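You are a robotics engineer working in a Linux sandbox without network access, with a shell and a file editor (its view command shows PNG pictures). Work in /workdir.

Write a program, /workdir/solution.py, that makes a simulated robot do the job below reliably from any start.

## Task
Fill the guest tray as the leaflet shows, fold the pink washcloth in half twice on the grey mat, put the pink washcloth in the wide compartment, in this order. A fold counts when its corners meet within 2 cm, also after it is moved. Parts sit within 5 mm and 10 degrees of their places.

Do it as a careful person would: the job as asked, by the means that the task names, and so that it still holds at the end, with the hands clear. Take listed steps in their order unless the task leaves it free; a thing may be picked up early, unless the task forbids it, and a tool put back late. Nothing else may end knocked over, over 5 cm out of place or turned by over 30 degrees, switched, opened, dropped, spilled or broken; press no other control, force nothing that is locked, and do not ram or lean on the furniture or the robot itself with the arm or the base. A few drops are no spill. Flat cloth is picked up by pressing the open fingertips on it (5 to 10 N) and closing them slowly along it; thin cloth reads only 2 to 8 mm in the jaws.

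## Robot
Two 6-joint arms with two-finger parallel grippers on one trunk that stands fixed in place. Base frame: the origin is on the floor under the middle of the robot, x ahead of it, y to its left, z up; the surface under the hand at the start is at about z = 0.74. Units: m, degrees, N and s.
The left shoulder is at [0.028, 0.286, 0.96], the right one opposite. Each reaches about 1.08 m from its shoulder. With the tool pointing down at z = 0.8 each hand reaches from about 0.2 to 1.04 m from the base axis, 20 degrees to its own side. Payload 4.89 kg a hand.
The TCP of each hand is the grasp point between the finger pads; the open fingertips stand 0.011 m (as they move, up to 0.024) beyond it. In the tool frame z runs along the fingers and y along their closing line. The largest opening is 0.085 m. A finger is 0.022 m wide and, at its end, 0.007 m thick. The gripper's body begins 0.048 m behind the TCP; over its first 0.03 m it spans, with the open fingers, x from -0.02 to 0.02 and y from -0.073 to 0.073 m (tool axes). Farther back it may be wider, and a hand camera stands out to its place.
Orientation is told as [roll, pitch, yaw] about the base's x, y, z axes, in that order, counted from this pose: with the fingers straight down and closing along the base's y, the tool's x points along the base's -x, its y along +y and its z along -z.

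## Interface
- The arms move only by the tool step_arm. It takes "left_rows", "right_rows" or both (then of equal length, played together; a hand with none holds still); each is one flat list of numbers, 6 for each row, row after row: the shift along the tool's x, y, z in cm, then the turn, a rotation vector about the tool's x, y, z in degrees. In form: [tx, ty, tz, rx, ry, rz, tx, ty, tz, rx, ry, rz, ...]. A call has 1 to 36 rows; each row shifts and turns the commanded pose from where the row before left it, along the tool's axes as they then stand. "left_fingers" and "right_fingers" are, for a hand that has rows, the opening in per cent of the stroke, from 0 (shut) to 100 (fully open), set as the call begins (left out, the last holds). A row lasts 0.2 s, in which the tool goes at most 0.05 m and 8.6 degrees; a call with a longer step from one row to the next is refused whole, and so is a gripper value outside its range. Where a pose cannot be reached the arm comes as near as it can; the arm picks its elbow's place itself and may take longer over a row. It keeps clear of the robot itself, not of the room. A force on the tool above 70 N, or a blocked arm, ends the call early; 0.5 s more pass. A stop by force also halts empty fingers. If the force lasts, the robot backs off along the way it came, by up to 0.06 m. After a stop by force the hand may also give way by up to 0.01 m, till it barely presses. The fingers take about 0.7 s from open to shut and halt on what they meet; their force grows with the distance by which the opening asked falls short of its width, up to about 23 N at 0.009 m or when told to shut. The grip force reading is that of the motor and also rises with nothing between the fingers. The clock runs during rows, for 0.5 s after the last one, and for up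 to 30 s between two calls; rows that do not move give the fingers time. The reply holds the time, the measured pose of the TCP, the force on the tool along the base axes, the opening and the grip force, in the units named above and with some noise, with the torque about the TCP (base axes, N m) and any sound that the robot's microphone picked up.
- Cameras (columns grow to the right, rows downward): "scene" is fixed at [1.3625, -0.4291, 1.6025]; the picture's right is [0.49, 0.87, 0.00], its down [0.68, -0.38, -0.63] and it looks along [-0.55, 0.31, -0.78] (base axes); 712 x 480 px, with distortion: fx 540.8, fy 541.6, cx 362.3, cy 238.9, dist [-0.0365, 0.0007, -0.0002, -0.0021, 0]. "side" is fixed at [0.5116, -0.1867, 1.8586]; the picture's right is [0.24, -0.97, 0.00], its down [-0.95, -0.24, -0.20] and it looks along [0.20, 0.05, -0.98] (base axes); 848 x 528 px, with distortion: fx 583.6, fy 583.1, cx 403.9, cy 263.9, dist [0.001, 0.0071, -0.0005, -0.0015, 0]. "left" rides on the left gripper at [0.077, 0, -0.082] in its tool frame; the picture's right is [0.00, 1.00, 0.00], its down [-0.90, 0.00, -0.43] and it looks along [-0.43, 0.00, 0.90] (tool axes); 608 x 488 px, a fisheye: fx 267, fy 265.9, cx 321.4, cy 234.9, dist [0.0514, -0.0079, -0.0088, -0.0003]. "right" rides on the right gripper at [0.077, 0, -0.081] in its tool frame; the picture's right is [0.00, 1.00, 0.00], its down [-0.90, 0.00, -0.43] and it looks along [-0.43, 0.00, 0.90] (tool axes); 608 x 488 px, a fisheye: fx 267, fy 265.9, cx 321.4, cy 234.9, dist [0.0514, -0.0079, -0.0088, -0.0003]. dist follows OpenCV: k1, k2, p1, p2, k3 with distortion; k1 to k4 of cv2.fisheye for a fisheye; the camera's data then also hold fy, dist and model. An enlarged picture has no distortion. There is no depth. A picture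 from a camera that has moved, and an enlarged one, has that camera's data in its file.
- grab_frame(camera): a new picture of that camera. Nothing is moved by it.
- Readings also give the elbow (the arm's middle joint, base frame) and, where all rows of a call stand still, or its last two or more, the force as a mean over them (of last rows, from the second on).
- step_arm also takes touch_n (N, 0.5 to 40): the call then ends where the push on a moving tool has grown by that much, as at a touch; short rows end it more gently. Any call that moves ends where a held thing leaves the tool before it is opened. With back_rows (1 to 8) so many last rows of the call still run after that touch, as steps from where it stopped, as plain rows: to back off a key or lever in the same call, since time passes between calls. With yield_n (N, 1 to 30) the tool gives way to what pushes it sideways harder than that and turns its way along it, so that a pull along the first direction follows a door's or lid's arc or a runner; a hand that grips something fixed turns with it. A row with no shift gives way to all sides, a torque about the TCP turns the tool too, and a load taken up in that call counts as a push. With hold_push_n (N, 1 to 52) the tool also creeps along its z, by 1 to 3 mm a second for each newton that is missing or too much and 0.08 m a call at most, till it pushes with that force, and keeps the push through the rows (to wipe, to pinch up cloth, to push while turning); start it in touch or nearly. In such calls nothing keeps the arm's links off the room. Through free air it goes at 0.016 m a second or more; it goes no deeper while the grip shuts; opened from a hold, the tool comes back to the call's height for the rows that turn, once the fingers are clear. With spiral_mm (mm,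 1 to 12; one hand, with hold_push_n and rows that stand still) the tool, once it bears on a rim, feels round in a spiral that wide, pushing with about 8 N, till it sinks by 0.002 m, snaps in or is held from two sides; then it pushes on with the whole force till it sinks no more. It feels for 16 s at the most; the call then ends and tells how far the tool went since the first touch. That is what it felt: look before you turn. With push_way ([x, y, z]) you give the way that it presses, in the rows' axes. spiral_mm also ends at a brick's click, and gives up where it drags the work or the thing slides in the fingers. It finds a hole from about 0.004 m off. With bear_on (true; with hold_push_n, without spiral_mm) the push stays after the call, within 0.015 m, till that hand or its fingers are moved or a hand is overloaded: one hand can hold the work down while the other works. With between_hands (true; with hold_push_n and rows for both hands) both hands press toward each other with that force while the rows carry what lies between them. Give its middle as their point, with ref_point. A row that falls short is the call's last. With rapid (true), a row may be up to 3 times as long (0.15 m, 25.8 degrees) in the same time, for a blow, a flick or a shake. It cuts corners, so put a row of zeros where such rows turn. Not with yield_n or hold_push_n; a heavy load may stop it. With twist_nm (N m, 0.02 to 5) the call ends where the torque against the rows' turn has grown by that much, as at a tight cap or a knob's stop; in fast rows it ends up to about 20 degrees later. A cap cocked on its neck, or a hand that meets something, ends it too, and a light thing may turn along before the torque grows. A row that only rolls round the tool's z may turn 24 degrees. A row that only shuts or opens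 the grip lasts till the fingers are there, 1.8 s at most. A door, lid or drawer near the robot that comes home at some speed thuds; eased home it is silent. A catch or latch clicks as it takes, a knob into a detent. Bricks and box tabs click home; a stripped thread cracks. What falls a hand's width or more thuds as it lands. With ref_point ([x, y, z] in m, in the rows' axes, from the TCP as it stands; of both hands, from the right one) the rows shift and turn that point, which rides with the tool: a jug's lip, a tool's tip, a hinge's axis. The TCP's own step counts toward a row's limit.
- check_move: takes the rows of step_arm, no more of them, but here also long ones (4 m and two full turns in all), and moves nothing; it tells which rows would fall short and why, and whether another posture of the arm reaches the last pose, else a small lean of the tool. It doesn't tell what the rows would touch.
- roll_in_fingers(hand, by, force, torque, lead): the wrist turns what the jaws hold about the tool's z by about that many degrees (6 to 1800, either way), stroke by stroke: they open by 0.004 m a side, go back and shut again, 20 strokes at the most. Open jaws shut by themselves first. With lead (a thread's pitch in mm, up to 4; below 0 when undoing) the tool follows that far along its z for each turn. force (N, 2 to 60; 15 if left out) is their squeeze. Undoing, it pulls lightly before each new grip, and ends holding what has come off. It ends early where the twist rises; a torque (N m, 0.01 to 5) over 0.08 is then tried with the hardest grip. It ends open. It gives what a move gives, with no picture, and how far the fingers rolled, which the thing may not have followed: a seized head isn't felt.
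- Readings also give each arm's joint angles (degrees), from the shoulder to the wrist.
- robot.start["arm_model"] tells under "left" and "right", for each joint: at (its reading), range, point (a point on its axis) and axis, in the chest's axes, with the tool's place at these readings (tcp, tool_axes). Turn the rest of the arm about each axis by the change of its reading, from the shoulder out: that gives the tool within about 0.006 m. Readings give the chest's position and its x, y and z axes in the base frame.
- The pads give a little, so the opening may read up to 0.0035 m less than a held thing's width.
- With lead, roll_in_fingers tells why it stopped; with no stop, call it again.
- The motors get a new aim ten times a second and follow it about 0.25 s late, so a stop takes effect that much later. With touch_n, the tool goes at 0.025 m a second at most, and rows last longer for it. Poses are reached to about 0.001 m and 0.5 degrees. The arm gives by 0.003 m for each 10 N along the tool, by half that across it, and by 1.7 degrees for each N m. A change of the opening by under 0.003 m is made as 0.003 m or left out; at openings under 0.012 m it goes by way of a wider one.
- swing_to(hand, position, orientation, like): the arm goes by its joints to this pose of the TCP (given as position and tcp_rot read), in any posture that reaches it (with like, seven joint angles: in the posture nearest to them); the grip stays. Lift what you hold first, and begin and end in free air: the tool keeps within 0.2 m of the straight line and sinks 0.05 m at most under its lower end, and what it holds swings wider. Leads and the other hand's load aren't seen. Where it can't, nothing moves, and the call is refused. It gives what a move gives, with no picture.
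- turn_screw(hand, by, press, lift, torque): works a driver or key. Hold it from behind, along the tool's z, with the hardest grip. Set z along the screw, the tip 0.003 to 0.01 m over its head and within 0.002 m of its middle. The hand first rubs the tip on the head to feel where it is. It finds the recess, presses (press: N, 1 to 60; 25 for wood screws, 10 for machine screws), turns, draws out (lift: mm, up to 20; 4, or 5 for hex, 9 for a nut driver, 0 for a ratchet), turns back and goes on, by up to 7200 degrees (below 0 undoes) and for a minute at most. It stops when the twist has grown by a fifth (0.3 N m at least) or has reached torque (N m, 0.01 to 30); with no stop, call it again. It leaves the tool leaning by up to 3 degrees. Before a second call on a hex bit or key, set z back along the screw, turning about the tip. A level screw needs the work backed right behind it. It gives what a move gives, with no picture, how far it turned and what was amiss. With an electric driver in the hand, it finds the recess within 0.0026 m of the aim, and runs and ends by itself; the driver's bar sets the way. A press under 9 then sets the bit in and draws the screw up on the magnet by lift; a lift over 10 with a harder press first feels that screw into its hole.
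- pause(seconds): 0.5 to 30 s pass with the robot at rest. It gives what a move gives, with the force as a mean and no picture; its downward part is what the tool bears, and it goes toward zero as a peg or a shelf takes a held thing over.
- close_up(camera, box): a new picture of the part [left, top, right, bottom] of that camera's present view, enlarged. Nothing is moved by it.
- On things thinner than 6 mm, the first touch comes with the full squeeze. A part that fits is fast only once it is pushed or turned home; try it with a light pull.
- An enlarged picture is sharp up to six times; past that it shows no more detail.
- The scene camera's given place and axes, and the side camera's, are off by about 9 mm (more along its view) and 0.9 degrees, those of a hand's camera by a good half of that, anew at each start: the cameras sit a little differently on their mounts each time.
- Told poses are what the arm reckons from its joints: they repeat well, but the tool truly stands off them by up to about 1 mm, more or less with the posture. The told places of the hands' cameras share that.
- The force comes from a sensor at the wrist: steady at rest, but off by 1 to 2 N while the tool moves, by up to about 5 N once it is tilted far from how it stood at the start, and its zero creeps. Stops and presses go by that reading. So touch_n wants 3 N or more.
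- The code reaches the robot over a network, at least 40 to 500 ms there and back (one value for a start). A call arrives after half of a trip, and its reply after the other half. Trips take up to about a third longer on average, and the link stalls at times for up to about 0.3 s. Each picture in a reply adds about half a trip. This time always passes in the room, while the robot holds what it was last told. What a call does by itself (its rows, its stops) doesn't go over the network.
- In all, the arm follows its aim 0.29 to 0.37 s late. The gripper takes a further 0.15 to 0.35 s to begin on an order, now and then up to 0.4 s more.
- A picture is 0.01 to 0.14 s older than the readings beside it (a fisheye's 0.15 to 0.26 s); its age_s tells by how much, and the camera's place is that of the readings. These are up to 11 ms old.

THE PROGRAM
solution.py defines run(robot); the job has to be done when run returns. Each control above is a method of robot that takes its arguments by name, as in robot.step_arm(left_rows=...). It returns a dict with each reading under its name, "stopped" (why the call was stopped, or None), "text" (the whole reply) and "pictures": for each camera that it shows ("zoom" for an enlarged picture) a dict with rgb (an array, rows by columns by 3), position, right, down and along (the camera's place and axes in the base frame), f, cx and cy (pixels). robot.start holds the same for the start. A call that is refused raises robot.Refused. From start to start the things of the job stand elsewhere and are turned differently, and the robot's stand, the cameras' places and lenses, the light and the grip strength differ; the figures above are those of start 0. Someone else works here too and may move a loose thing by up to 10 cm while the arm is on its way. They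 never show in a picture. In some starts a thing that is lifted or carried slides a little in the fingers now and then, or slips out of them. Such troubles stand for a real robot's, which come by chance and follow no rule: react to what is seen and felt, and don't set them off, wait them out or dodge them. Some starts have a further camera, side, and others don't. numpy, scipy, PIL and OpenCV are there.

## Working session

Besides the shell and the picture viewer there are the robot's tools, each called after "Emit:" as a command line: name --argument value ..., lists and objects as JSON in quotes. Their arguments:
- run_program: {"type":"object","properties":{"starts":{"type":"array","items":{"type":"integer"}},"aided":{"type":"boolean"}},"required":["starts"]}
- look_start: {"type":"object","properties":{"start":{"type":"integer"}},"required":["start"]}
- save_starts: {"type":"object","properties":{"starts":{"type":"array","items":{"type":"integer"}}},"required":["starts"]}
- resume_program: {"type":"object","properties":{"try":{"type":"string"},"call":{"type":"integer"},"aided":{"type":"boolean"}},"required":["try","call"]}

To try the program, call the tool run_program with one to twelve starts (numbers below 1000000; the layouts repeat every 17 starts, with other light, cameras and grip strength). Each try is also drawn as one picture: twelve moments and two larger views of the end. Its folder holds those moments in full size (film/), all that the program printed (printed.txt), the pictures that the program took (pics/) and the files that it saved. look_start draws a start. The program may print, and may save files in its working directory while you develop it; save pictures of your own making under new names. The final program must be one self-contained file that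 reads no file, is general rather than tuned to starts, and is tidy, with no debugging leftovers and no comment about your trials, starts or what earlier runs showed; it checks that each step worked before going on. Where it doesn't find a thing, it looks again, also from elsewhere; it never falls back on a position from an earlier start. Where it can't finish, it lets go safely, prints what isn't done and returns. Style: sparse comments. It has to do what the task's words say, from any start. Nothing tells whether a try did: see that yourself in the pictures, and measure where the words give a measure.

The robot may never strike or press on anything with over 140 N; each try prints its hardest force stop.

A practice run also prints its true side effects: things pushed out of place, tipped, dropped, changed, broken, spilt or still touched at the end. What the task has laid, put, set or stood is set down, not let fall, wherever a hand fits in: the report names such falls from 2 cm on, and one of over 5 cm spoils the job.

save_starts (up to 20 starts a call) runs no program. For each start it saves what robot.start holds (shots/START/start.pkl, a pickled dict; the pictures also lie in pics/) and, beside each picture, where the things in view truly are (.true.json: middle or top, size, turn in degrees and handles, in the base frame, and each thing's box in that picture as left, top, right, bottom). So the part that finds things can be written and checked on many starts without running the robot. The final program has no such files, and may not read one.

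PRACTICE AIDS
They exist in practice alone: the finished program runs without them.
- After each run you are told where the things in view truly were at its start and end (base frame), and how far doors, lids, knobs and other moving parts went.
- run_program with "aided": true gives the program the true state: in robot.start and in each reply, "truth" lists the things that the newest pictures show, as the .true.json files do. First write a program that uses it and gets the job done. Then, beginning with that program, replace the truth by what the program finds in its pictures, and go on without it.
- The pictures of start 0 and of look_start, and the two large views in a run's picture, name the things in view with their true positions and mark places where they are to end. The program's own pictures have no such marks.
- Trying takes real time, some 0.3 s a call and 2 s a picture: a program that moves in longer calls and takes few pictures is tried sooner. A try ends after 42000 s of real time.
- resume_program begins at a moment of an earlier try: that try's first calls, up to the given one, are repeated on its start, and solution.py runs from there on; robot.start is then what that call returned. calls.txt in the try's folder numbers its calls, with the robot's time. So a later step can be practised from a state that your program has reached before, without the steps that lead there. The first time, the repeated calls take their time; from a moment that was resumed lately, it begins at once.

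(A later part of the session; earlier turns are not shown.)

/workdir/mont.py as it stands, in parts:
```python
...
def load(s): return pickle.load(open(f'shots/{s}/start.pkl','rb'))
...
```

```bash
cd /workdir; cat > tr.py <<'EOF'
import json,glob
def truth(s):
    T={}
    for f in sorted(glob.glob(f'shots/{s}/pics/*.true.json')):
        for t in json.load(open(f))['things']: T.setdefault(t['name'],t)
    return T
if __name__=='__main__':
  for s in range(17):
    print('---',s)
    for n,t in truth(s).items():
        print('  ',n,t.get('centre',t.get('top')),t.get('size'),t.get('yaw'),t.get('tilt',''),t.get('corners',''))
EOF
python3 tr.py
```

```text
--- 0
   guest tray [0.858, -0.238, 0.754] [0.37, 0.214, 0.028] -85.0 0 
   travel shampoo bottle [0.651, -0.009, 0.781] [0.03, 0.03, 0.082] -52.0 0 
   travel conditioner bottle [0.677, 0.077, 0.781] [0.03, 0.03, 0.082] -32.0 0 
   travel lotion bottle [0.656, 0.23, 0.781] [0.03, 0.03, 0.082] 52.0 0 
   nail brush [0.667, -0.343, 0.754] [0.08, 0.028, 0.028] 1.0 0 
   lip balm [0.647, 0.177, 0.768] [0.017, 0.017, 0.056] 144.0 0 
   rinsing cup [0.676, -0.083, 0.778] [0.055, 0.054, 0.075] -66.0 0 
   soap dish [0.657, -0.162, 0.751] [0.054, 0.076, 0.022] -89.0 0 
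   guest soap [0.679, -0.251, 0.751] [0.042, 0.064, 0.022] -96.0 0 
   cup lid [0.762, -0.518, 0.753] [0.056, 0.056, 0.027] -50.0 0 
   pink washcloth [0.881, 0.135, 0.746] None None  [[1.0, 0.273, 0.746], [0.737, 0.261, 0.746], [0.753, 0.001, 0.746], [1.015, 0.013, 0.746]]
   grey mat [0.885, 0.145, 0.743] [0.308, 0.308] -90.0  
   wide compartment [0.852, -0.162, 0.746] [0.198, 0.194] -85.0  
--- 1
   guest tray [0.908, -0.192, 0.754] [0.37, 0.214, 0.028] -92.0 0 
   travel shampoo bottle [0.661, 0.272, 0.781] [0.03, 0.03, 0.082] -86.0 0 
   travel conditioner bottle [0.644, 0.076, 0.781] [0.03, 0.03, 0.082] 113.0 0 
   travel lotion bottle [0.686, 0.171, 0.781] [0.03, 0.03, 0.082] -52.0 0 
   nail brush [0.707, -0.242, 0.754] [0.08, 0.028, 0.028] -16.0 0 
   lip balm [0.663, 0.226, 0.768] [0.017, 0.017, 0.056] -136.0 0 
   rinsing cup [0.658, -0.021, 0.778] [0.055, 0.054, 0.075] 76.0 0 
   soap dish [0.722, -0.116, 0.751] [0.054, 0.076, 0.022] -113.0 0 
   guest soap [0.727, -0.327, 0.751] [0.042, 0.064, 0.022] 83.0 0 
   cup lid [0.776, -0.47, 0.753] [0.056, 0.056, 0.027] -48.0 0 
   pink washcloth [0.891, 0.183, 0.746] None None  [[1.018, 0.314, 0.746], [0.756, 0.316, 0.746], [0.756, 0.057, 0.746], [1.019, 0.054, 0.746]]
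   grey mat [0.885, 0.195, 0.743] [0.308, 0.308] -90.0  
   wide compartment [0.911, -0.116, 0.746] [0.198, 0.194] -92.0  
--- 2
   guest tray [0.912, -0.295, 0.754] [0.37, 0.214, 0.028] -91.0 0 
   travel shampoo bottle [0.699, 0.065, 0.781] [0.03, 0.03, 0.082] 146.0 0 
   travel conditioner bottle [0.733, -0.054, 0.781] [0.03, 0.03, 0.082] -156.0 0 
   travel lotion bottle [0.725, 0.156, 0.781] [0.03, 0.03, 0.082] -86.0 0 
   nail brush [0.744, -0.363, 0.754] [0.08, 0.028, 0.028] 8.0 0 
   lip balm [0.713, 0.219, 0.768] [0.017, 0.017, 0.056] 100.0 0 
   rinsing cup [0.743, -0.118, 0.778] [0.055, 0.054, 0.075] -89.0 0 
   soap dish [0.708, -0.212, 0.751] [0.054, 0.076, 0.022] -17.0 0 
   guest soap [0.733, -0.295, 0.751] [0.042, 0.064, 0.022] -93.0 0 
   cup lid [0.743, -0.487, 0.753] [0.056, 0.056, 0.027] 163.0 0 
   pink washcloth [0.943, 0.105, 0.746] None None  [[1.065, 0.24, 0.746], [0.803, 0.234, 0.746], [0.811, -0.025, 0.746], [1.074, -0.02, 0.746]]
   grey mat [0.935, 0.095, 0.743] [0.308, 0.308] -90.0  
   wide compartment [0.913, -0.219, 0.746] [0.198, 0.194] -91.0  
--- 3
   guest tray [0.887, -0.214, 0.754] [0.37, 0.214, 0.028] -85.0 0 
   travel shampoo bottle [0.684, 0.388, 0.781] [0.03, 0.03, 0.082] -66.0 0 
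   travel conditioner bottle [0.645, 0.064, 0.781] [0.03, 0.03, 0.082] 146.0 0 
   travel lotion bottle [0.67, 0.205, 0.781] [0.03, 0.03, 0.082] 159.0 0 
   nail brush [0.677, -0.27, 0.754] [0.08, 0.028, 0.028] -8.0 0 
   lip balm [0.736, -0.003, 0.768] [0.017, 0.017, 0.056] -51.0 0 
   rinsing cup [0.655, -0.021, 0.778] [0.055, 0.054, 0.075] 2.0 0 
   soap dish [0.704, -0.108, 0.751] [0.054, 0.076, 0.022] 167.0 0 
   guest soap [0.671, -0.199, 0.751] [0.042, 0.064, 0.022] -67.0 0 
   cup lid [0.682, -0.395, 0.753] [0.056, 0.056, 0.027] 88.0 0 
   pink washcloth [0.887, 0.194, 0.746] None None  [[1.009, 0.329, 0.746], [0.746, 0.323, 0.746], [0.756, 0.063, 0.746], [1.019, 0.069, 0.746]]
   grey mat [0.885, 0.195, 0.743] [0.308, 0.308] -90.0  
   wide compartment [0.88, -0.139, 0.746] [0.198, 0.194] -85.0  
--- 4
   guest tray [0.892, -0.193, 0.754] [0.37, 0.214, 0.028] -84.0 0 
   travel shampoo bottle [0.683, 0.064, 0.781] [0.03, 0.03, 0.082] 1.0 0 
   travel conditioner bottle [0.68, 0.149, 0.781] [0.03, 0.03, 0.082] 140.0 0 
   travel lotion bottle [0.668, 0.269, 0.781] [0.03, 0.03, 0.082] -164.0 0 
   nail brush [0.699, -0.29, 0.754] [0.08, 0.028, 0.028] -118.0 0 
   lip balm [0.637, 0.079, 0.768] [0.017, 0.017, 0.056] -68.0 0 
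   rinsing cup [0.659, -0.028, 0.778] [0.055, 0.054, 0.075] -34.0 0 
   soap dish [0.672, -0.115, 0.751] [0.054, 0.076, 0.022] -90.0 0 
   guest soap [0.668, -0.187, 0.751] [0.042, 0.064, 0.022] 108.0 0 
   cup lid [0.723, -0.455, 0.753] [0.056, 0.056, 0.027] 52.0 0 
   pink washcloth [0.887, 0.194, 0.746] None None  [[1.009, 0.329, 0.746], [0.746, 0.323, 0.746], [0.756, 0.063, 0.746], [1.019, 0.069, 0.746]]
   grey mat [0.885, 0.195, 0.743] [0.308, 0.308] -90.0  
   wide compartment [0.885, -0.117, 0.746] [0.198, 0.194] -84.0  
--- 5
   guest tray [0.899, -0.142, 0.754] [0.37, 0.214, 0.028] -95.0 0 
   travel shampoo bottle [0.62, 0.081, 0.781] [0.03, 0.03, 0.082] 170.0 0 
   travel conditioner bottle [0.685, 0.252, 0.781] [0.03, 0.03, 0.082] -160.0 0 
   travel lotion bottle [0.665, 0.334, 0.781] [0.03, 0.03, 0.082] -143.0 0 
   nail brush [0.709, -0.239, 0.754] [0.08, 0.028, 0.028] 166.0 0 
   lip balm [0.691, 0.161, 0.768] [0.017, 0.017, 0.056] -87.0 0 
   rinsing cup [0.72, 0.041, 0.778] [0.055, 0.054, 0.075] 69.0 0 
   soap dish [0.675, -0.063, 0.751] [0.054, 0.076, 0.022] -66.0 0 
   guest soap [0.698, -0.149, 0.751] [0.042, 0.064, 0.022] -107.0 0 
   cup lid [0.646, -0.421, 0.753] [0.056, 0.056, 0.027] -72.0 0 
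   pink washcloth [0.896, 0.231, 0.746] None None  [[1.017, 0.367, 0.746], [0.754, 0.359, 0.746], [0.766, 0.099, 0.746], [1.028, 0.107, 0.746]]
   grey mat [0.885, 0.245, 0.743] [0.308, 0.308] -90.0  
   wide compartment [0.905, -0.067, 0.746] [0.198, 0.194] -95.0  
--- 6
   guest tray [0.903, -0.168, 0.754] [0.37, 0.214, 0.028] -89.0 0 
   travel shampoo bottle [0.635, 0.109, 0.781] [0.03, 0.03, 0.082] 11.0 0 
   travel conditioner bottle [0.649, 0.305, 0.781] [0.03, 0.03, 0.082] 51.0 0 
   travel lotion bottle [0.628, 0.188, 0.781] [0.03, 0.03, 0.082] 84.0 0 
   nail brush [0.734, -0.388, 0.754] [0.08, 0.028, 0.028] 104.0 0 
   lip balm [0.699, 0.299, 0.768] [0.017, 0.017, 0.056] 80.0 0 
   rinsing cup [0.616, -0.003, 0.778] [0.055, 0.054, 0.075] -45.0 0 
   soap dish [0.73, -0.058, 0.751] [0.054, 0.076, 0.022] -68.0 0 
   guest soap [0.651, -0.206, 0.751] [0.042, 0.064, 0.022] -17.0 0 
   cup lid [0.742, -0.25, 0.753] [0.056, 0.056, 0.027] 84.0 0 
   pink washcloth [0.887, 0.194, 0.746] None None  [[1.009, 0.329, 0.746], [0.746, 0.323, 0.746], [0.756, 0.063, 0.746], [1.019, 0.069, 0.746]]
   grey mat [0.885, 0.195, 0.743] [0.308, 0.308] -90.0  
   wide compartment [0.902, -0.092, 0.746] [0.198, 0.194] -89.0  
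--- 7
   guest tray [0.878, -0.219, 0.754] [0.37, 0.214, 0.028] -85.0 0 
   travel shampoo bottle [0.671, 0.211, 0.781] [0.03, 0.03, 0.082] -57.0 0 
   travel conditioner bottle [0.668, 0.354, 0.781] [0.03, 0.03, 0.082] 1.0 0 
   travel lotion bottle [0.666, 0.053, 0.781] [0.03, 0.03, 0.082] -99.0 0 
   nail brush [0.724, -0.286, 0.754] [0.08, 0.028, 0.028] -94.0 0 
   lip balm [0.686, 0.269, 0.768] [0.017, 0.017, 0.056] 94.0 0 
   rinsing cup [0.688, -0.022, 0.778] [0.055, 0.054, 0.075] -83.0 0 
   soap dish [0.673, -0.101, 0.751] [0.054, 0.076, 0.022] -97.0 0 
   guest soap [0.656, -0.187, 0.751] [0.042, 0.064, 0.022] -106.0 0 
   cup lid [0.687, -0.434, 0.753] [0.056, 0.056, 0.027] -22.0 0 
   pink washcloth [0.884, 0.183, 0.746] None None  [[1.005, 0.319, 0.746], [0.742, 0.311, 0.746], [0.754, 0.051, 0.746], [1.016, 0.059, 0.746]]
   grey mat [0.885, 0.195, 0.743] [0.308, 0.308] -90.0  
   wide compartment [0.872, -0.144, 0.746] [0.198, 0.194] -85.0  
--- 8
   guest tray [0.918, -0.223, 0.754] [0.37, 0.214, 0.028] -92.0 0 
   travel shampoo bottle [0.621, 0.12, 0.781] [0.03, 0.03, 0.082] 113.0 0 
   travel conditioner bottle [0.627, 0.25, 0.781] [0.03, 0.03, 0.082] -33.0 0 
   travel lotion bottle [0.68, 0.143, 0.781] [0.03, 0.03, 0.082] 32.0 0 
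   nail brush [0.683, -0.293, 0.754] [0.08, 0.028, 0.028] -7.0 0 
   lip balm [0.787, 0.379, 0.768] [0.017, 0.017, 0.056] 23.0 0 
   rinsing cup [0.655, 0.028, 0.778] [0.055, 0.054, 0.075] -124.0 0 
   soap dish [0.71, -0.08, 0.751] [0.054, 0.076, 0.022] -65.0 0 
   guest soap [0.678, -0.185, 0.751] [0.042, 0.064, 0.022] -71.0 0 
   cup lid [0.742, -0.428, 0.753] [0.056, 0.056, 0.027] -1.0 0 
   pink washcloth [0.884, 0.182, 0.746] None None  [[1.007, 0.316, 0.746], [0.745, 0.312, 0.746], [0.751, 0.053, 0.746], [1.014, 0.056, 0.746]]
   grey mat [0.885, 0.195, 0.743] [0.308, 0.308] -90.0  
   wide compartment [0.92, -0.147, 0.746] [0.198, 0.194] -92.0  
--- 9
   guest tray [0.901, -0.317, 0.754] [0.37, 0.214, 0.028] -81.0 0 
   travel shampoo bottle [0.706, 0.145, 0.781] [0.03, 0.03, 0.082] 2.0 0 
   travel conditioner bottle [0.683, 0.015, 0.781] [0.03, 0.03, 0.082] -149.0 0 
   travel lotion bottle [0.698, -0.064, 0.781] [0.03, 0.03, 0.082] 4.0 0 
   nail brush [0.693, -0.391, 0.754] [0.08, 0.028, 0.028] 30.0 0 
   lip balm [0.629, -0.082, 0.768] [0.017, 0.017, 0.056] 171.0 0 
   rinsing cup [0.679, -0.141, 0.778] [0.055, 0.054, 0.075] -3.0 0 
   soap dish [0.713, -0.217, 0.751] [0.054, 0.076, 0.022] -89.0 0 
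   guest soap [0.651, -0.296, 0.751] [0.042, 0.064, 0.022] -118.0 0 
   cup lid [0.669, -0.493, 0.753] [0.056, 0.056, 0.027] 24.0 0 
   pink washcloth [0.887, 0.094, 0.746] None None  [[1.009, 0.229, 0.746], [0.746, 0.223, 0.746], [0.756, -0.037, 0.746], [1.019, -0.031, 0.746]]
   grey mat [0.885, 0.095, 0.743] [0.308, 0.308] -90.0  
   wide compartment [0.89, -0.242, 0.746] [0.198, 0.194] -81.0  
--- 10
   guest tray [0.843, -0.342, 0.754] [0.37, 0.214, 0.028] 88.0 0 
   travel shampoo bottle [0.65, 0.13, 0.781] [0.03, 0.03, 0.082] 52.0 0 
   travel conditioner bottle [0.863, -0.012, 0.781] [0.03, 0.03, 0.082] -127.0 0 
   travel lotion bottle [0.81, -0.08, 0.781] [0.03, 0.03, 0.082] 118.0 0 
   nail brush [0.689, -0.009, 0.754] [0.08, 0.028, 0.028] 6.0 0 
   lip balm [0.678, 0.304, 0.768] [0.017, 0.017, 0.056] -77.0 0 
   rinsing cup [0.939, -0.09, 0.778] [0.055, 0.054, 0.075] 139.0 0 
   soap dish [0.675, -0.087, 0.751] [0.054, 0.076, 0.022] 15.0 0 
   guest soap [0.678, -0.205, 0.751] [0.042, 0.064, 0.022] -70.0 0 
   cup lid [0.673, -0.333, 0.753] [0.056, 0.056, 0.027] -33.0 0 
   pink washcloth [0.894, 0.201, 0.746] None None  [[1.011, 0.34, 0.746], [0.749, 0.325, 0.746], [0.767, 0.066, 0.746], [1.029, 0.081, 0.746]]
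   grey mat [0.885, 0.195, 0.743] [0.308, 0.308] -90.0  
   wide compartment [0.841, -0.418, 0.746] [0.198, 0.194] 88.0  
--- 11
   guest tray [0.905, -0.27, 0.754] [0.37, 0.214, 0.028] -88.0 0 
   travel shampoo bottle [0.679, 0.103, 0.781] [0.03, 0.03, 0.082] -65.0 0 
   travel conditioner bottle [0.65, 0.287, 0.781] [0.03, 0.03, 0.082] -128.0 0 
   travel lotion bottle [0.745, -0.063, 0.781] [0.03, 0.03, 0.082] -41.0 0 
   nail brush [0.717, -0.271, 0.754] [0.08, 0.028, 0.028] -12.0 0 
   lip balm [0.81, 0.331, 0.768] [0.017, 0.017, 0.056] 123.0 0 
   rinsing cup [0.671, -0.069, 0.778] [0.055, 0.054, 0.075] -78.0 0 
   soap dish [0.703, -0.178, 0.751] [0.054, 0.076, 0.022] 54.0 0 
   guest soap [0.701, -0.455, 0.751] [0.042, 0.064, 0.022] 116.0 0 
   cup lid [0.693, -0.366, 0.753] [0.056, 0.056, 0.027] 86.0 0 
   pink washcloth [0.892, 0.155, 0.746] None None  [[1.014, 0.289, 0.746], [0.752, 0.285, 0.746], [0.76, 0.025, 0.746], [1.023, 0.03, 0.746]]
   grey mat [0.885, 0.145, 0.743] [0.308, 0.308] -90.0  
   wide compartment [0.903, -0.194, 0.746] [0.198, 0.194] -88.0  
--- 12
   guest tray [0.904, -0.24, 0.754] [0.37, 0.214, 0.028] 87.0 0 
   travel shampoo bottle [0.729, 0.015, 0.781] [0.03, 0.03, 0.082] 75.0 0 
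   travel conditioner bottle [0.713, 0.155, 0.781] [0.03, 0.03, 0.082] -139.0 0 
   travel lotion bottle [0.691, 0.259, 0.781] [0.03, 0.03, 0.082] 101.0 0 
   nail brush [0.739, -0.349, 0.754] [0.08, 0.028, 0.028] -94.0 0 
   lip balm [0.747, 0.061, 0.768] [0.017, 0.017, 0.056] 113.0 0 
   rinsing cup [0.713, -0.072, 0.778] [0.055, 0.054, 0.075] -101.0 0 
   soap dish [0.712, -0.166, 0.751] [0.054, 0.076, 0.022] -95.0 0 
   guest soap [0.709, -0.245, 0.751] [0.042, 0.064, 0.022] -101.0 0 
   cup lid [0.821, -0.528, 0.753] [0.056, 0.056, 0.027] -152.0 0 
   pink washcloth [0.937, 0.144, 0.746] None None  [[1.059, 0.279, 0.746], [0.796, 0.273, 0.746], [0.806, 0.013, 0.746], [1.069, 0.019, 0.746]]
   grey mat [0.935, 0.145, 0.743] [0.308, 0.308] -90.0  
   wide compartment [0.9, -0.315, 0.746] [0.198, 0.194] 87.0  
--- 13
   guest tray [0.879, -0.186, 0.754] [0.37, 0.214, 0.028] 86.0 0 
   travel shampoo bottle [0.655, 0.028, 0.781] [0.03, 0.03, 0.082] -21.0 0 
   travel conditioner bottle [0.677, 0.214, 0.781] [0.03, 0.03, 0.082] 115.0 0 
   travel lotion bottle [0.685, 0.121, 0.781] [0.03, 0.03, 0.082] -25.0 0 
   nail brush [0.688, -0.291, 0.754] [0.08, 0.028, 0.028] -2.0 0 
   lip balm [0.601, 0.148, 0.768] [0.017, 0.017, 0.056] -22.0 0 
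   rinsing cup [0.686, 0.33, 0.778] [0.055, 0.054, 0.075] 170.0 0 
   soap dish [0.692, -0.073, 0.751] [0.054, 0.076, 0.022] 90.0 0 
   guest soap [0.657, -0.192, 0.751] [0.042, 0.064, 0.022] -116.0 0 
   cup lid [0.701, -0.394, 0.753] [0.056, 0.056, 0.027] 170.0 0 
   pink washcloth [0.887, 0.194, 0.746] None None  [[1.009, 0.329, 0.746], [0.746, 0.323, 0.746], [0.756, 0.063, 0.746], [1.019, 0.069, 0.746]]
   grey mat [0.885, 0.195, 0.743] [0.308, 0.308] -90.0  
   wide compartment [0.874, -0.262, 0.746] [0.198, 0.194] 86.0  
--- 14
   guest tray [0.883, -0.198, 0.754] [0.37, 0.214, 0.028] -85.0 0 
   travel shampoo bottle [0.625, 0.207, 0.781] [0.03, 0.03, 0.082] -14.0 0 
   travel conditioner bottle [0.815, 0.039, 0.781] [0.03, 0.03, 0.082] 41.0 0 
   travel lotion bottle [0.638, 0.427, 0.781] [0.03, 0.03, 0.082] 180.0 0 
   nail brush [0.682, -0.226, 0.754] [0.08, 0.028, 0.028] -130.0 0 
   lip balm [0.69, 0.267, 0.768] [0.017, 0.017, 0.056] 26.0 0 
   rinsing cup [0.7, 0.03, 0.778] [0.055, 0.054, 0.075] -173.0 0 
   soap dish [0.665, -0.045, 0.751] [0.054, 0.076, 0.022] -87.0 0 
   guest soap [0.695, -0.136, 0.751] [0.042, 0.064, 0.022] 71.0 0 
   cup lid [0.701, -0.394, 0.753] [0.056, 0.056, 0.027] 31.0 0 
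   pink washcloth [0.899, 0.26, 0.746] None None  [[1.019, 0.396, 0.746], [0.757, 0.387, 0.746], [0.769, 0.128, 0.746], [1.032, 0.137, 0.746]]
   grey mat [0.885, 0.245, 0.743] [0.308, 0.308] -90.0  
   wide compartment [0.877, -0.123, 0.746] [0.198, 0.194] -85.0  
--- 15
   guest tray [0.92, -0.279, 0.754] [0.37, 0.214, 0.028] 72.0 0 
   travel shampoo bottle [0.729, 0.423, 0.781] [0.03, 0.03, 0.082] 114.0 0 
   travel conditioner bottle [0.676, 0.025, 0.781] [0.03, 0.03, 0.082] -174.0 0 
   travel lotion bottle [0.695, 0.109, 0.781] [0.03, 0.03, 0.082] -60.0 0 
   nail brush [0.673, -0.188, 0.754] [0.08, 0.028, 0.028] 99.0 0 
   lip balm [0.743, 0.283, 0.768] [0.017, 0.017, 0.056] -9.0 0 
   rinsing cup [0.668, -0.06, 0.778] [0.055, 0.054, 0.075] 173.0 0 
   soap dish [0.869, 0.019, 0.751] [0.054, 0.076, 0.022] -14.0 0 
   guest soap [0.742, 0.01, 0.751] [0.042, 0.064, 0.022] 92.0 0 
   cup lid [0.708, -0.374, 0.753] [0.056, 0.056, 0.027] 121.0 0 
   pink washcloth [0.947, 0.233, 0.746] None None  [[1.066, 0.371, 0.746], [0.804, 0.359, 0.746], [0.819, 0.1, 0.746], [1.081, 0.111, 0.746]]
   grey mat [0.935, 0.245, 0.743] [0.308, 0.308] -90.0  
   wide compartment [0.897, -0.352, 0.746] [0.198, 0.194] 72.0  
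--- 16
   guest tray [0.897, -0.133, 0.754] [0.37, 0.214, 0.028] -91.0 0 
   travel shampoo bottle [0.631, 0.213, 0.781] [0.03, 0.03, 0.082] -97.0 0 
   travel conditioner bottle [0.687, 0.212, 0.781] [0.03, 0.03, 0.082] -25.0 0 
   travel lotion bottle [0.675, 0.309, 0.781] [0.03, 0.03, 0.082] -89.0 0 
   nail brush [0.677, -0.397, 0.754] [0.08, 0.028, 0.028] 62.0 0 
   lip balm [0.646, 0.058, 0.768] [0.017, 0.017, 0.056] -3.0 0 
   rinsing cup [0.705, 0.027, 0.778] [0.055, 0.054, 0.075] -10.0 0 
   soap dish [0.655, -0.074, 0.751] [0.054, 0.076, 0.022] 172.0 0 
   guest soap [0.729, -0.164, 0.751] [0.042, 0.064, 0.022] -103.0 0 
   cup lid [0.665, -0.263, 0.753] [0.056, 0.056, 0.027] -76.0 0 
   pink washcloth [0.894, 0.236, 0.746] None None  [[1.016, 0.371, 0.746], [0.754, 0.365, 0.746], [0.762, 0.106, 0.746], [1.025, 0.111, 0.746]]
   grey mat [0.885, 0.245, 0.743] [0.308, 0.308] -90.0  
   wide compartment [0.898, -0.057, 0.746] [0.198, 0.194] -91.0  
```

View /workdir/v/side_0.png

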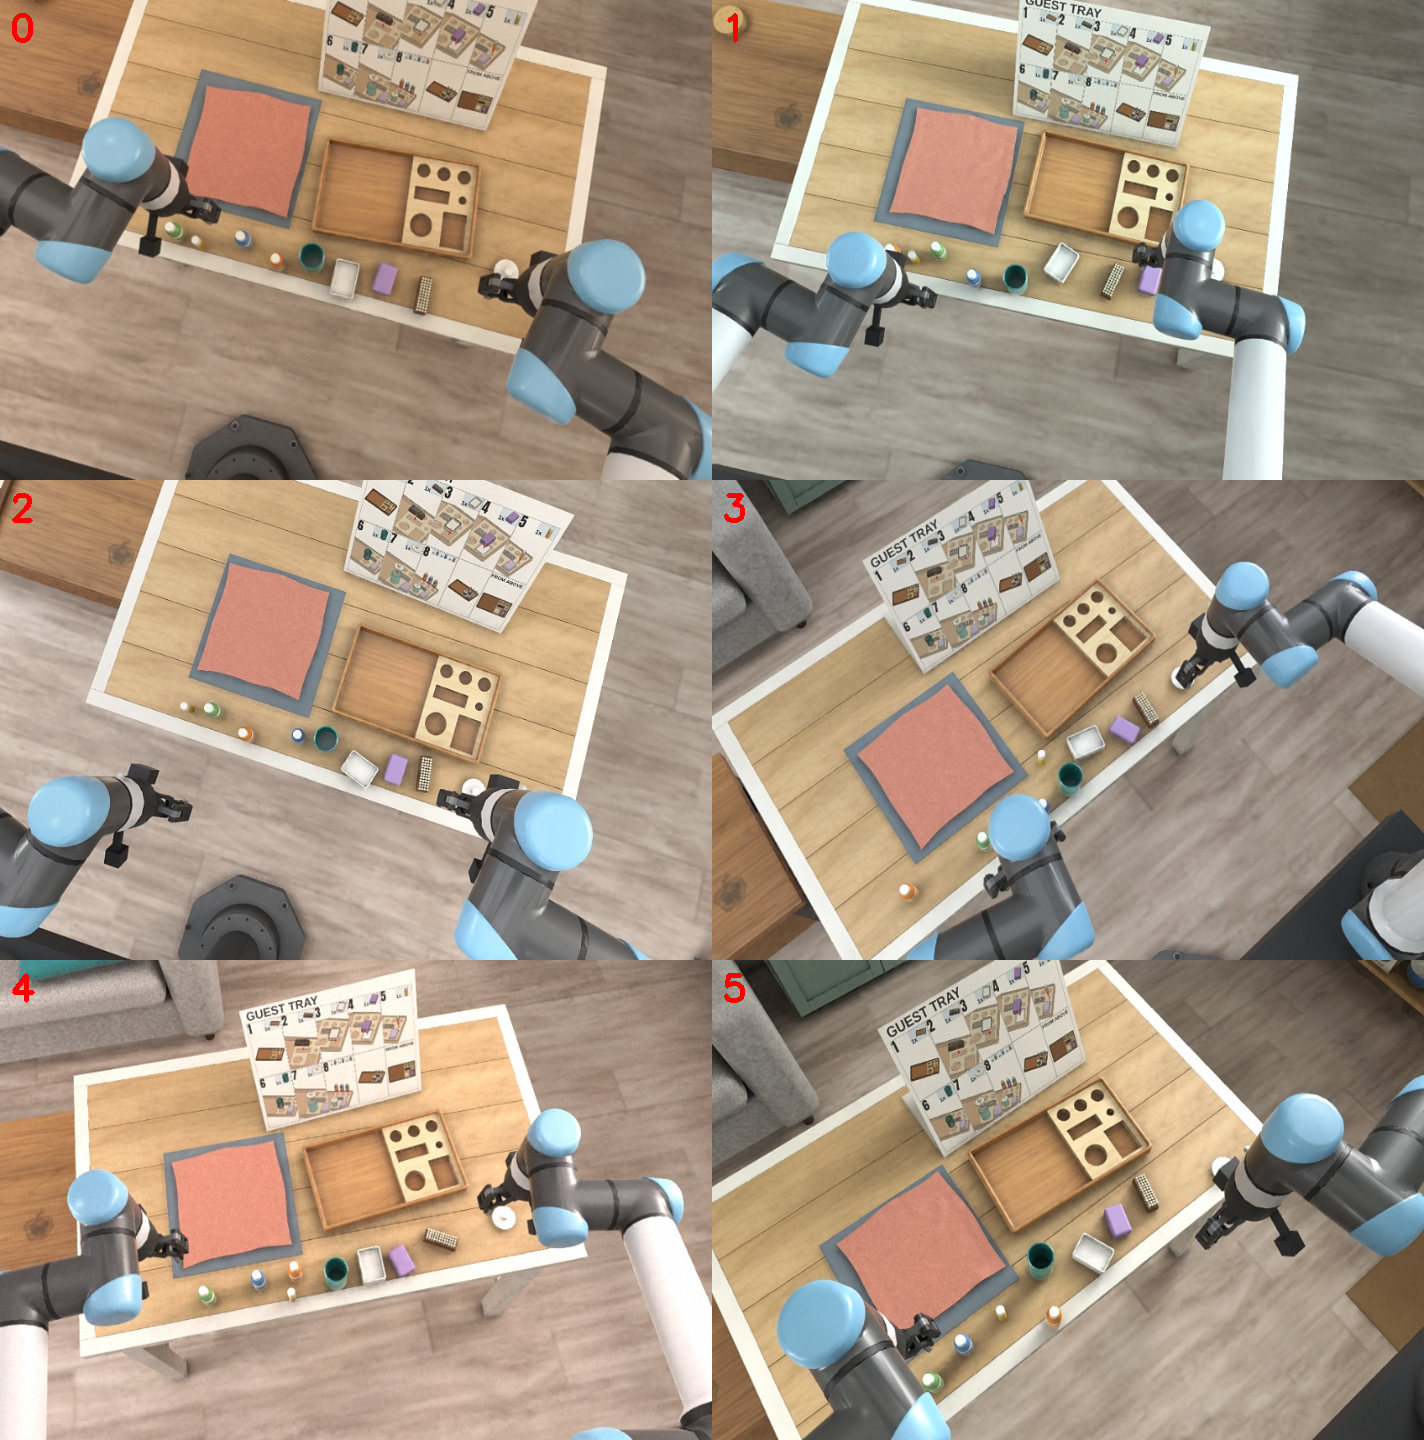

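View /workdir/v/side_1.png

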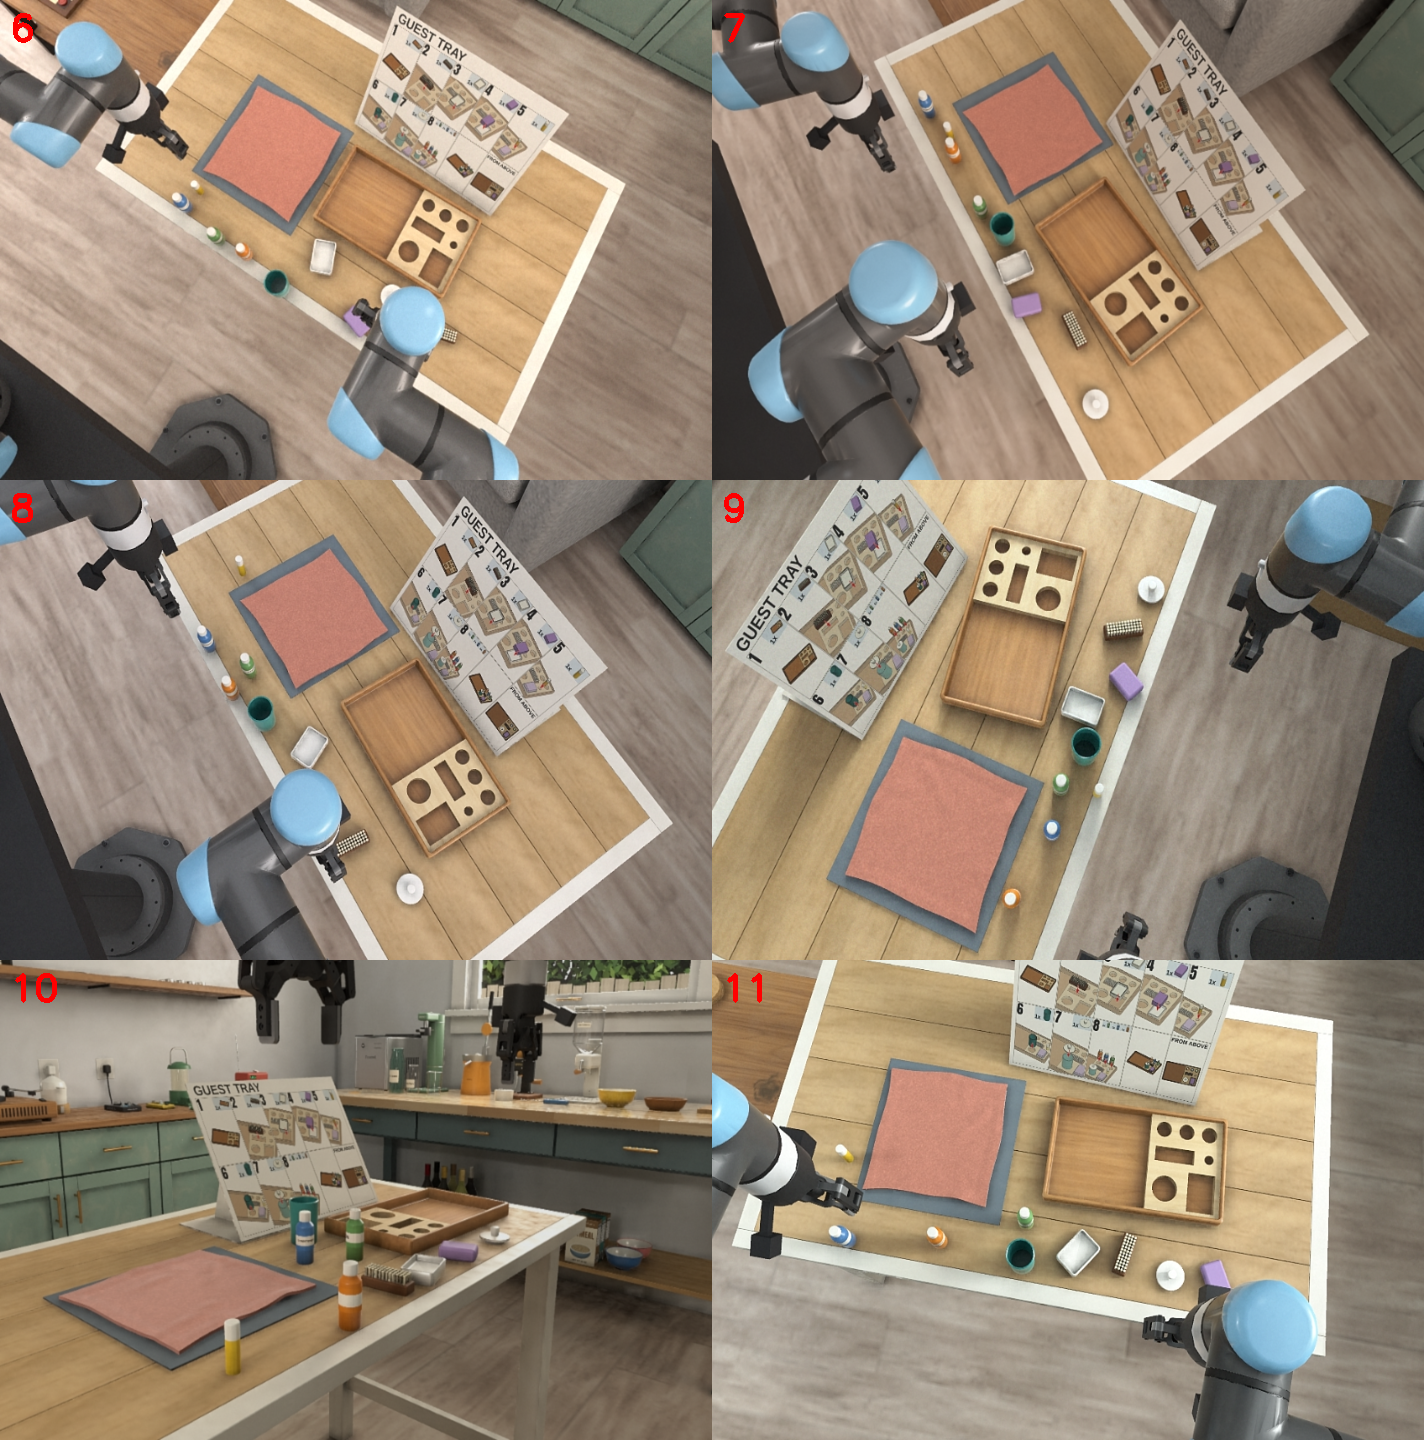

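View /workdir/v/side_2.png

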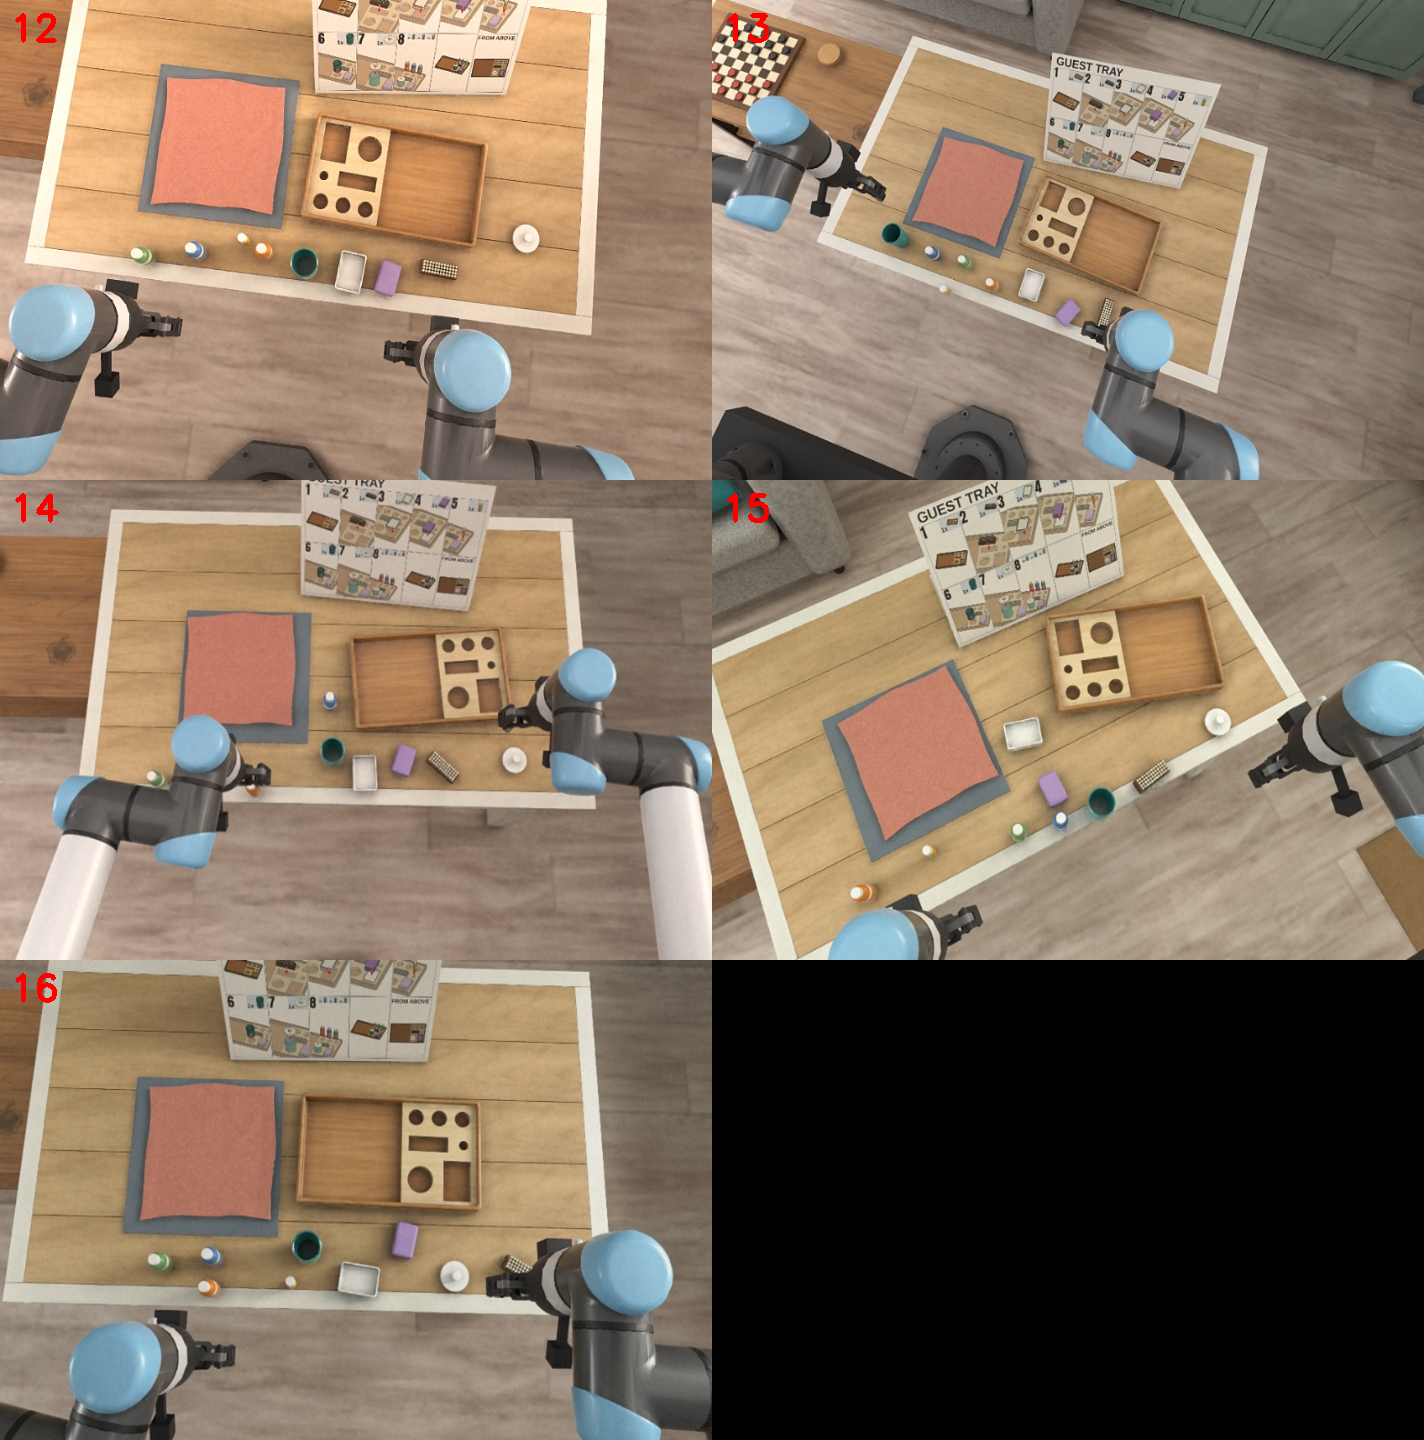

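View /workdir/v/scene_1.png

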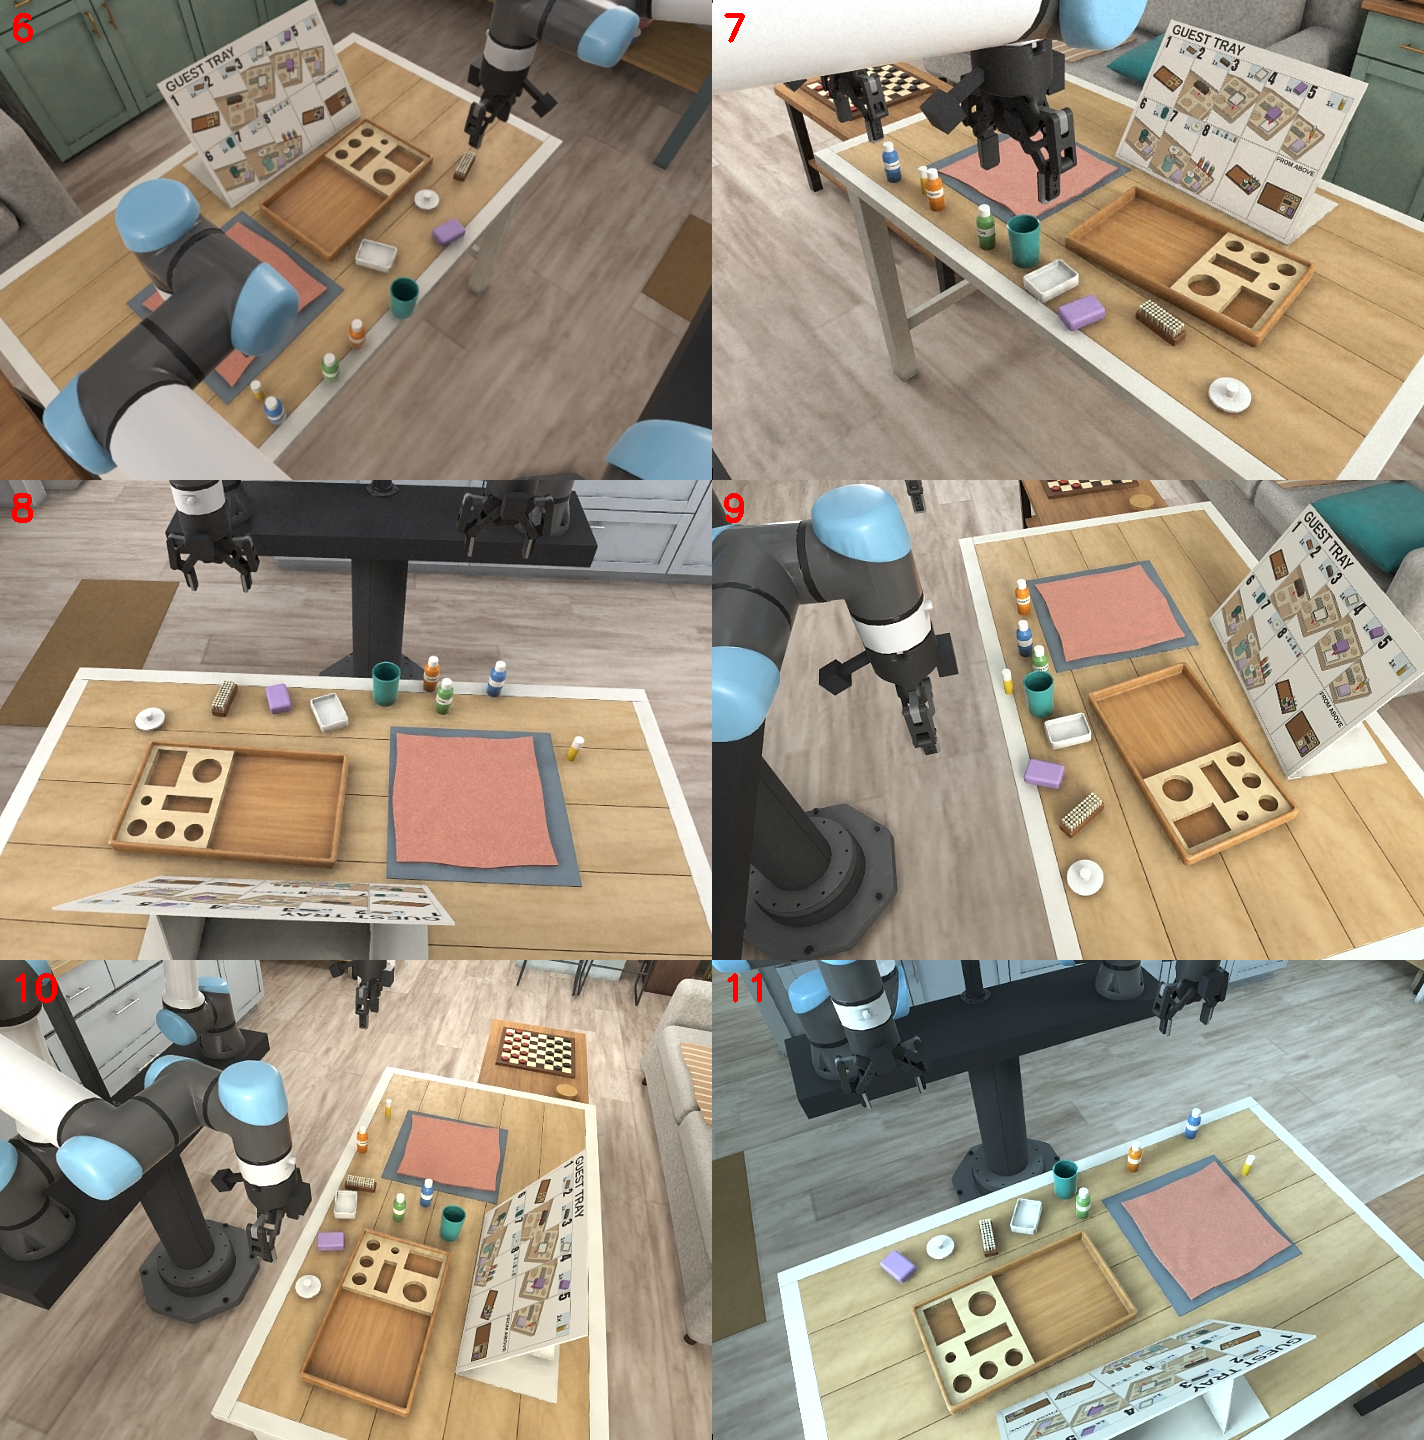

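```bash
cd /workdir; cat > solution.py <<'EOF'
import numpy as np, cv2
def run(robot):
    def sv(n,r):
        for k,p in r['pictures'].items():
            cv2.imwrite(f'{n}_{k}.png',p['rgb'][:,:,::-1]); print(n,k,{a:(b if a!='rgb' else b.shape) for a,b in p.items()})
    sv('a',robot.close_up(camera='scene',box=[400,10,670,250]))
    for i,b in enumerate([[435,25,535,125],[490,45,590,145],[555,65,655,165],[405,105,505,205],[450,125,550,225],[510,150,610,250]]):
        sv('b%d'%i,robot.close_up(camera='scene',box=b))
    r=robot.step_arm(right_rows=[0,0,0,0,0,0])
    print(r['text']); print(list(r.keys())); sv('c',r)
    r=robot.close_up(camera='right',box=[200,150,400,300]); sv('d',r); print(r['text'])
    r=robot.grab_frame(camera='right'); sv('e',r); print(r['text'])
    print(robot.check_move(right_rows=[-40,0,0,0,0,0, -30,0,0,0,0,0]))
    print(dir(robot))
EOF
```

```text
(no output)
```

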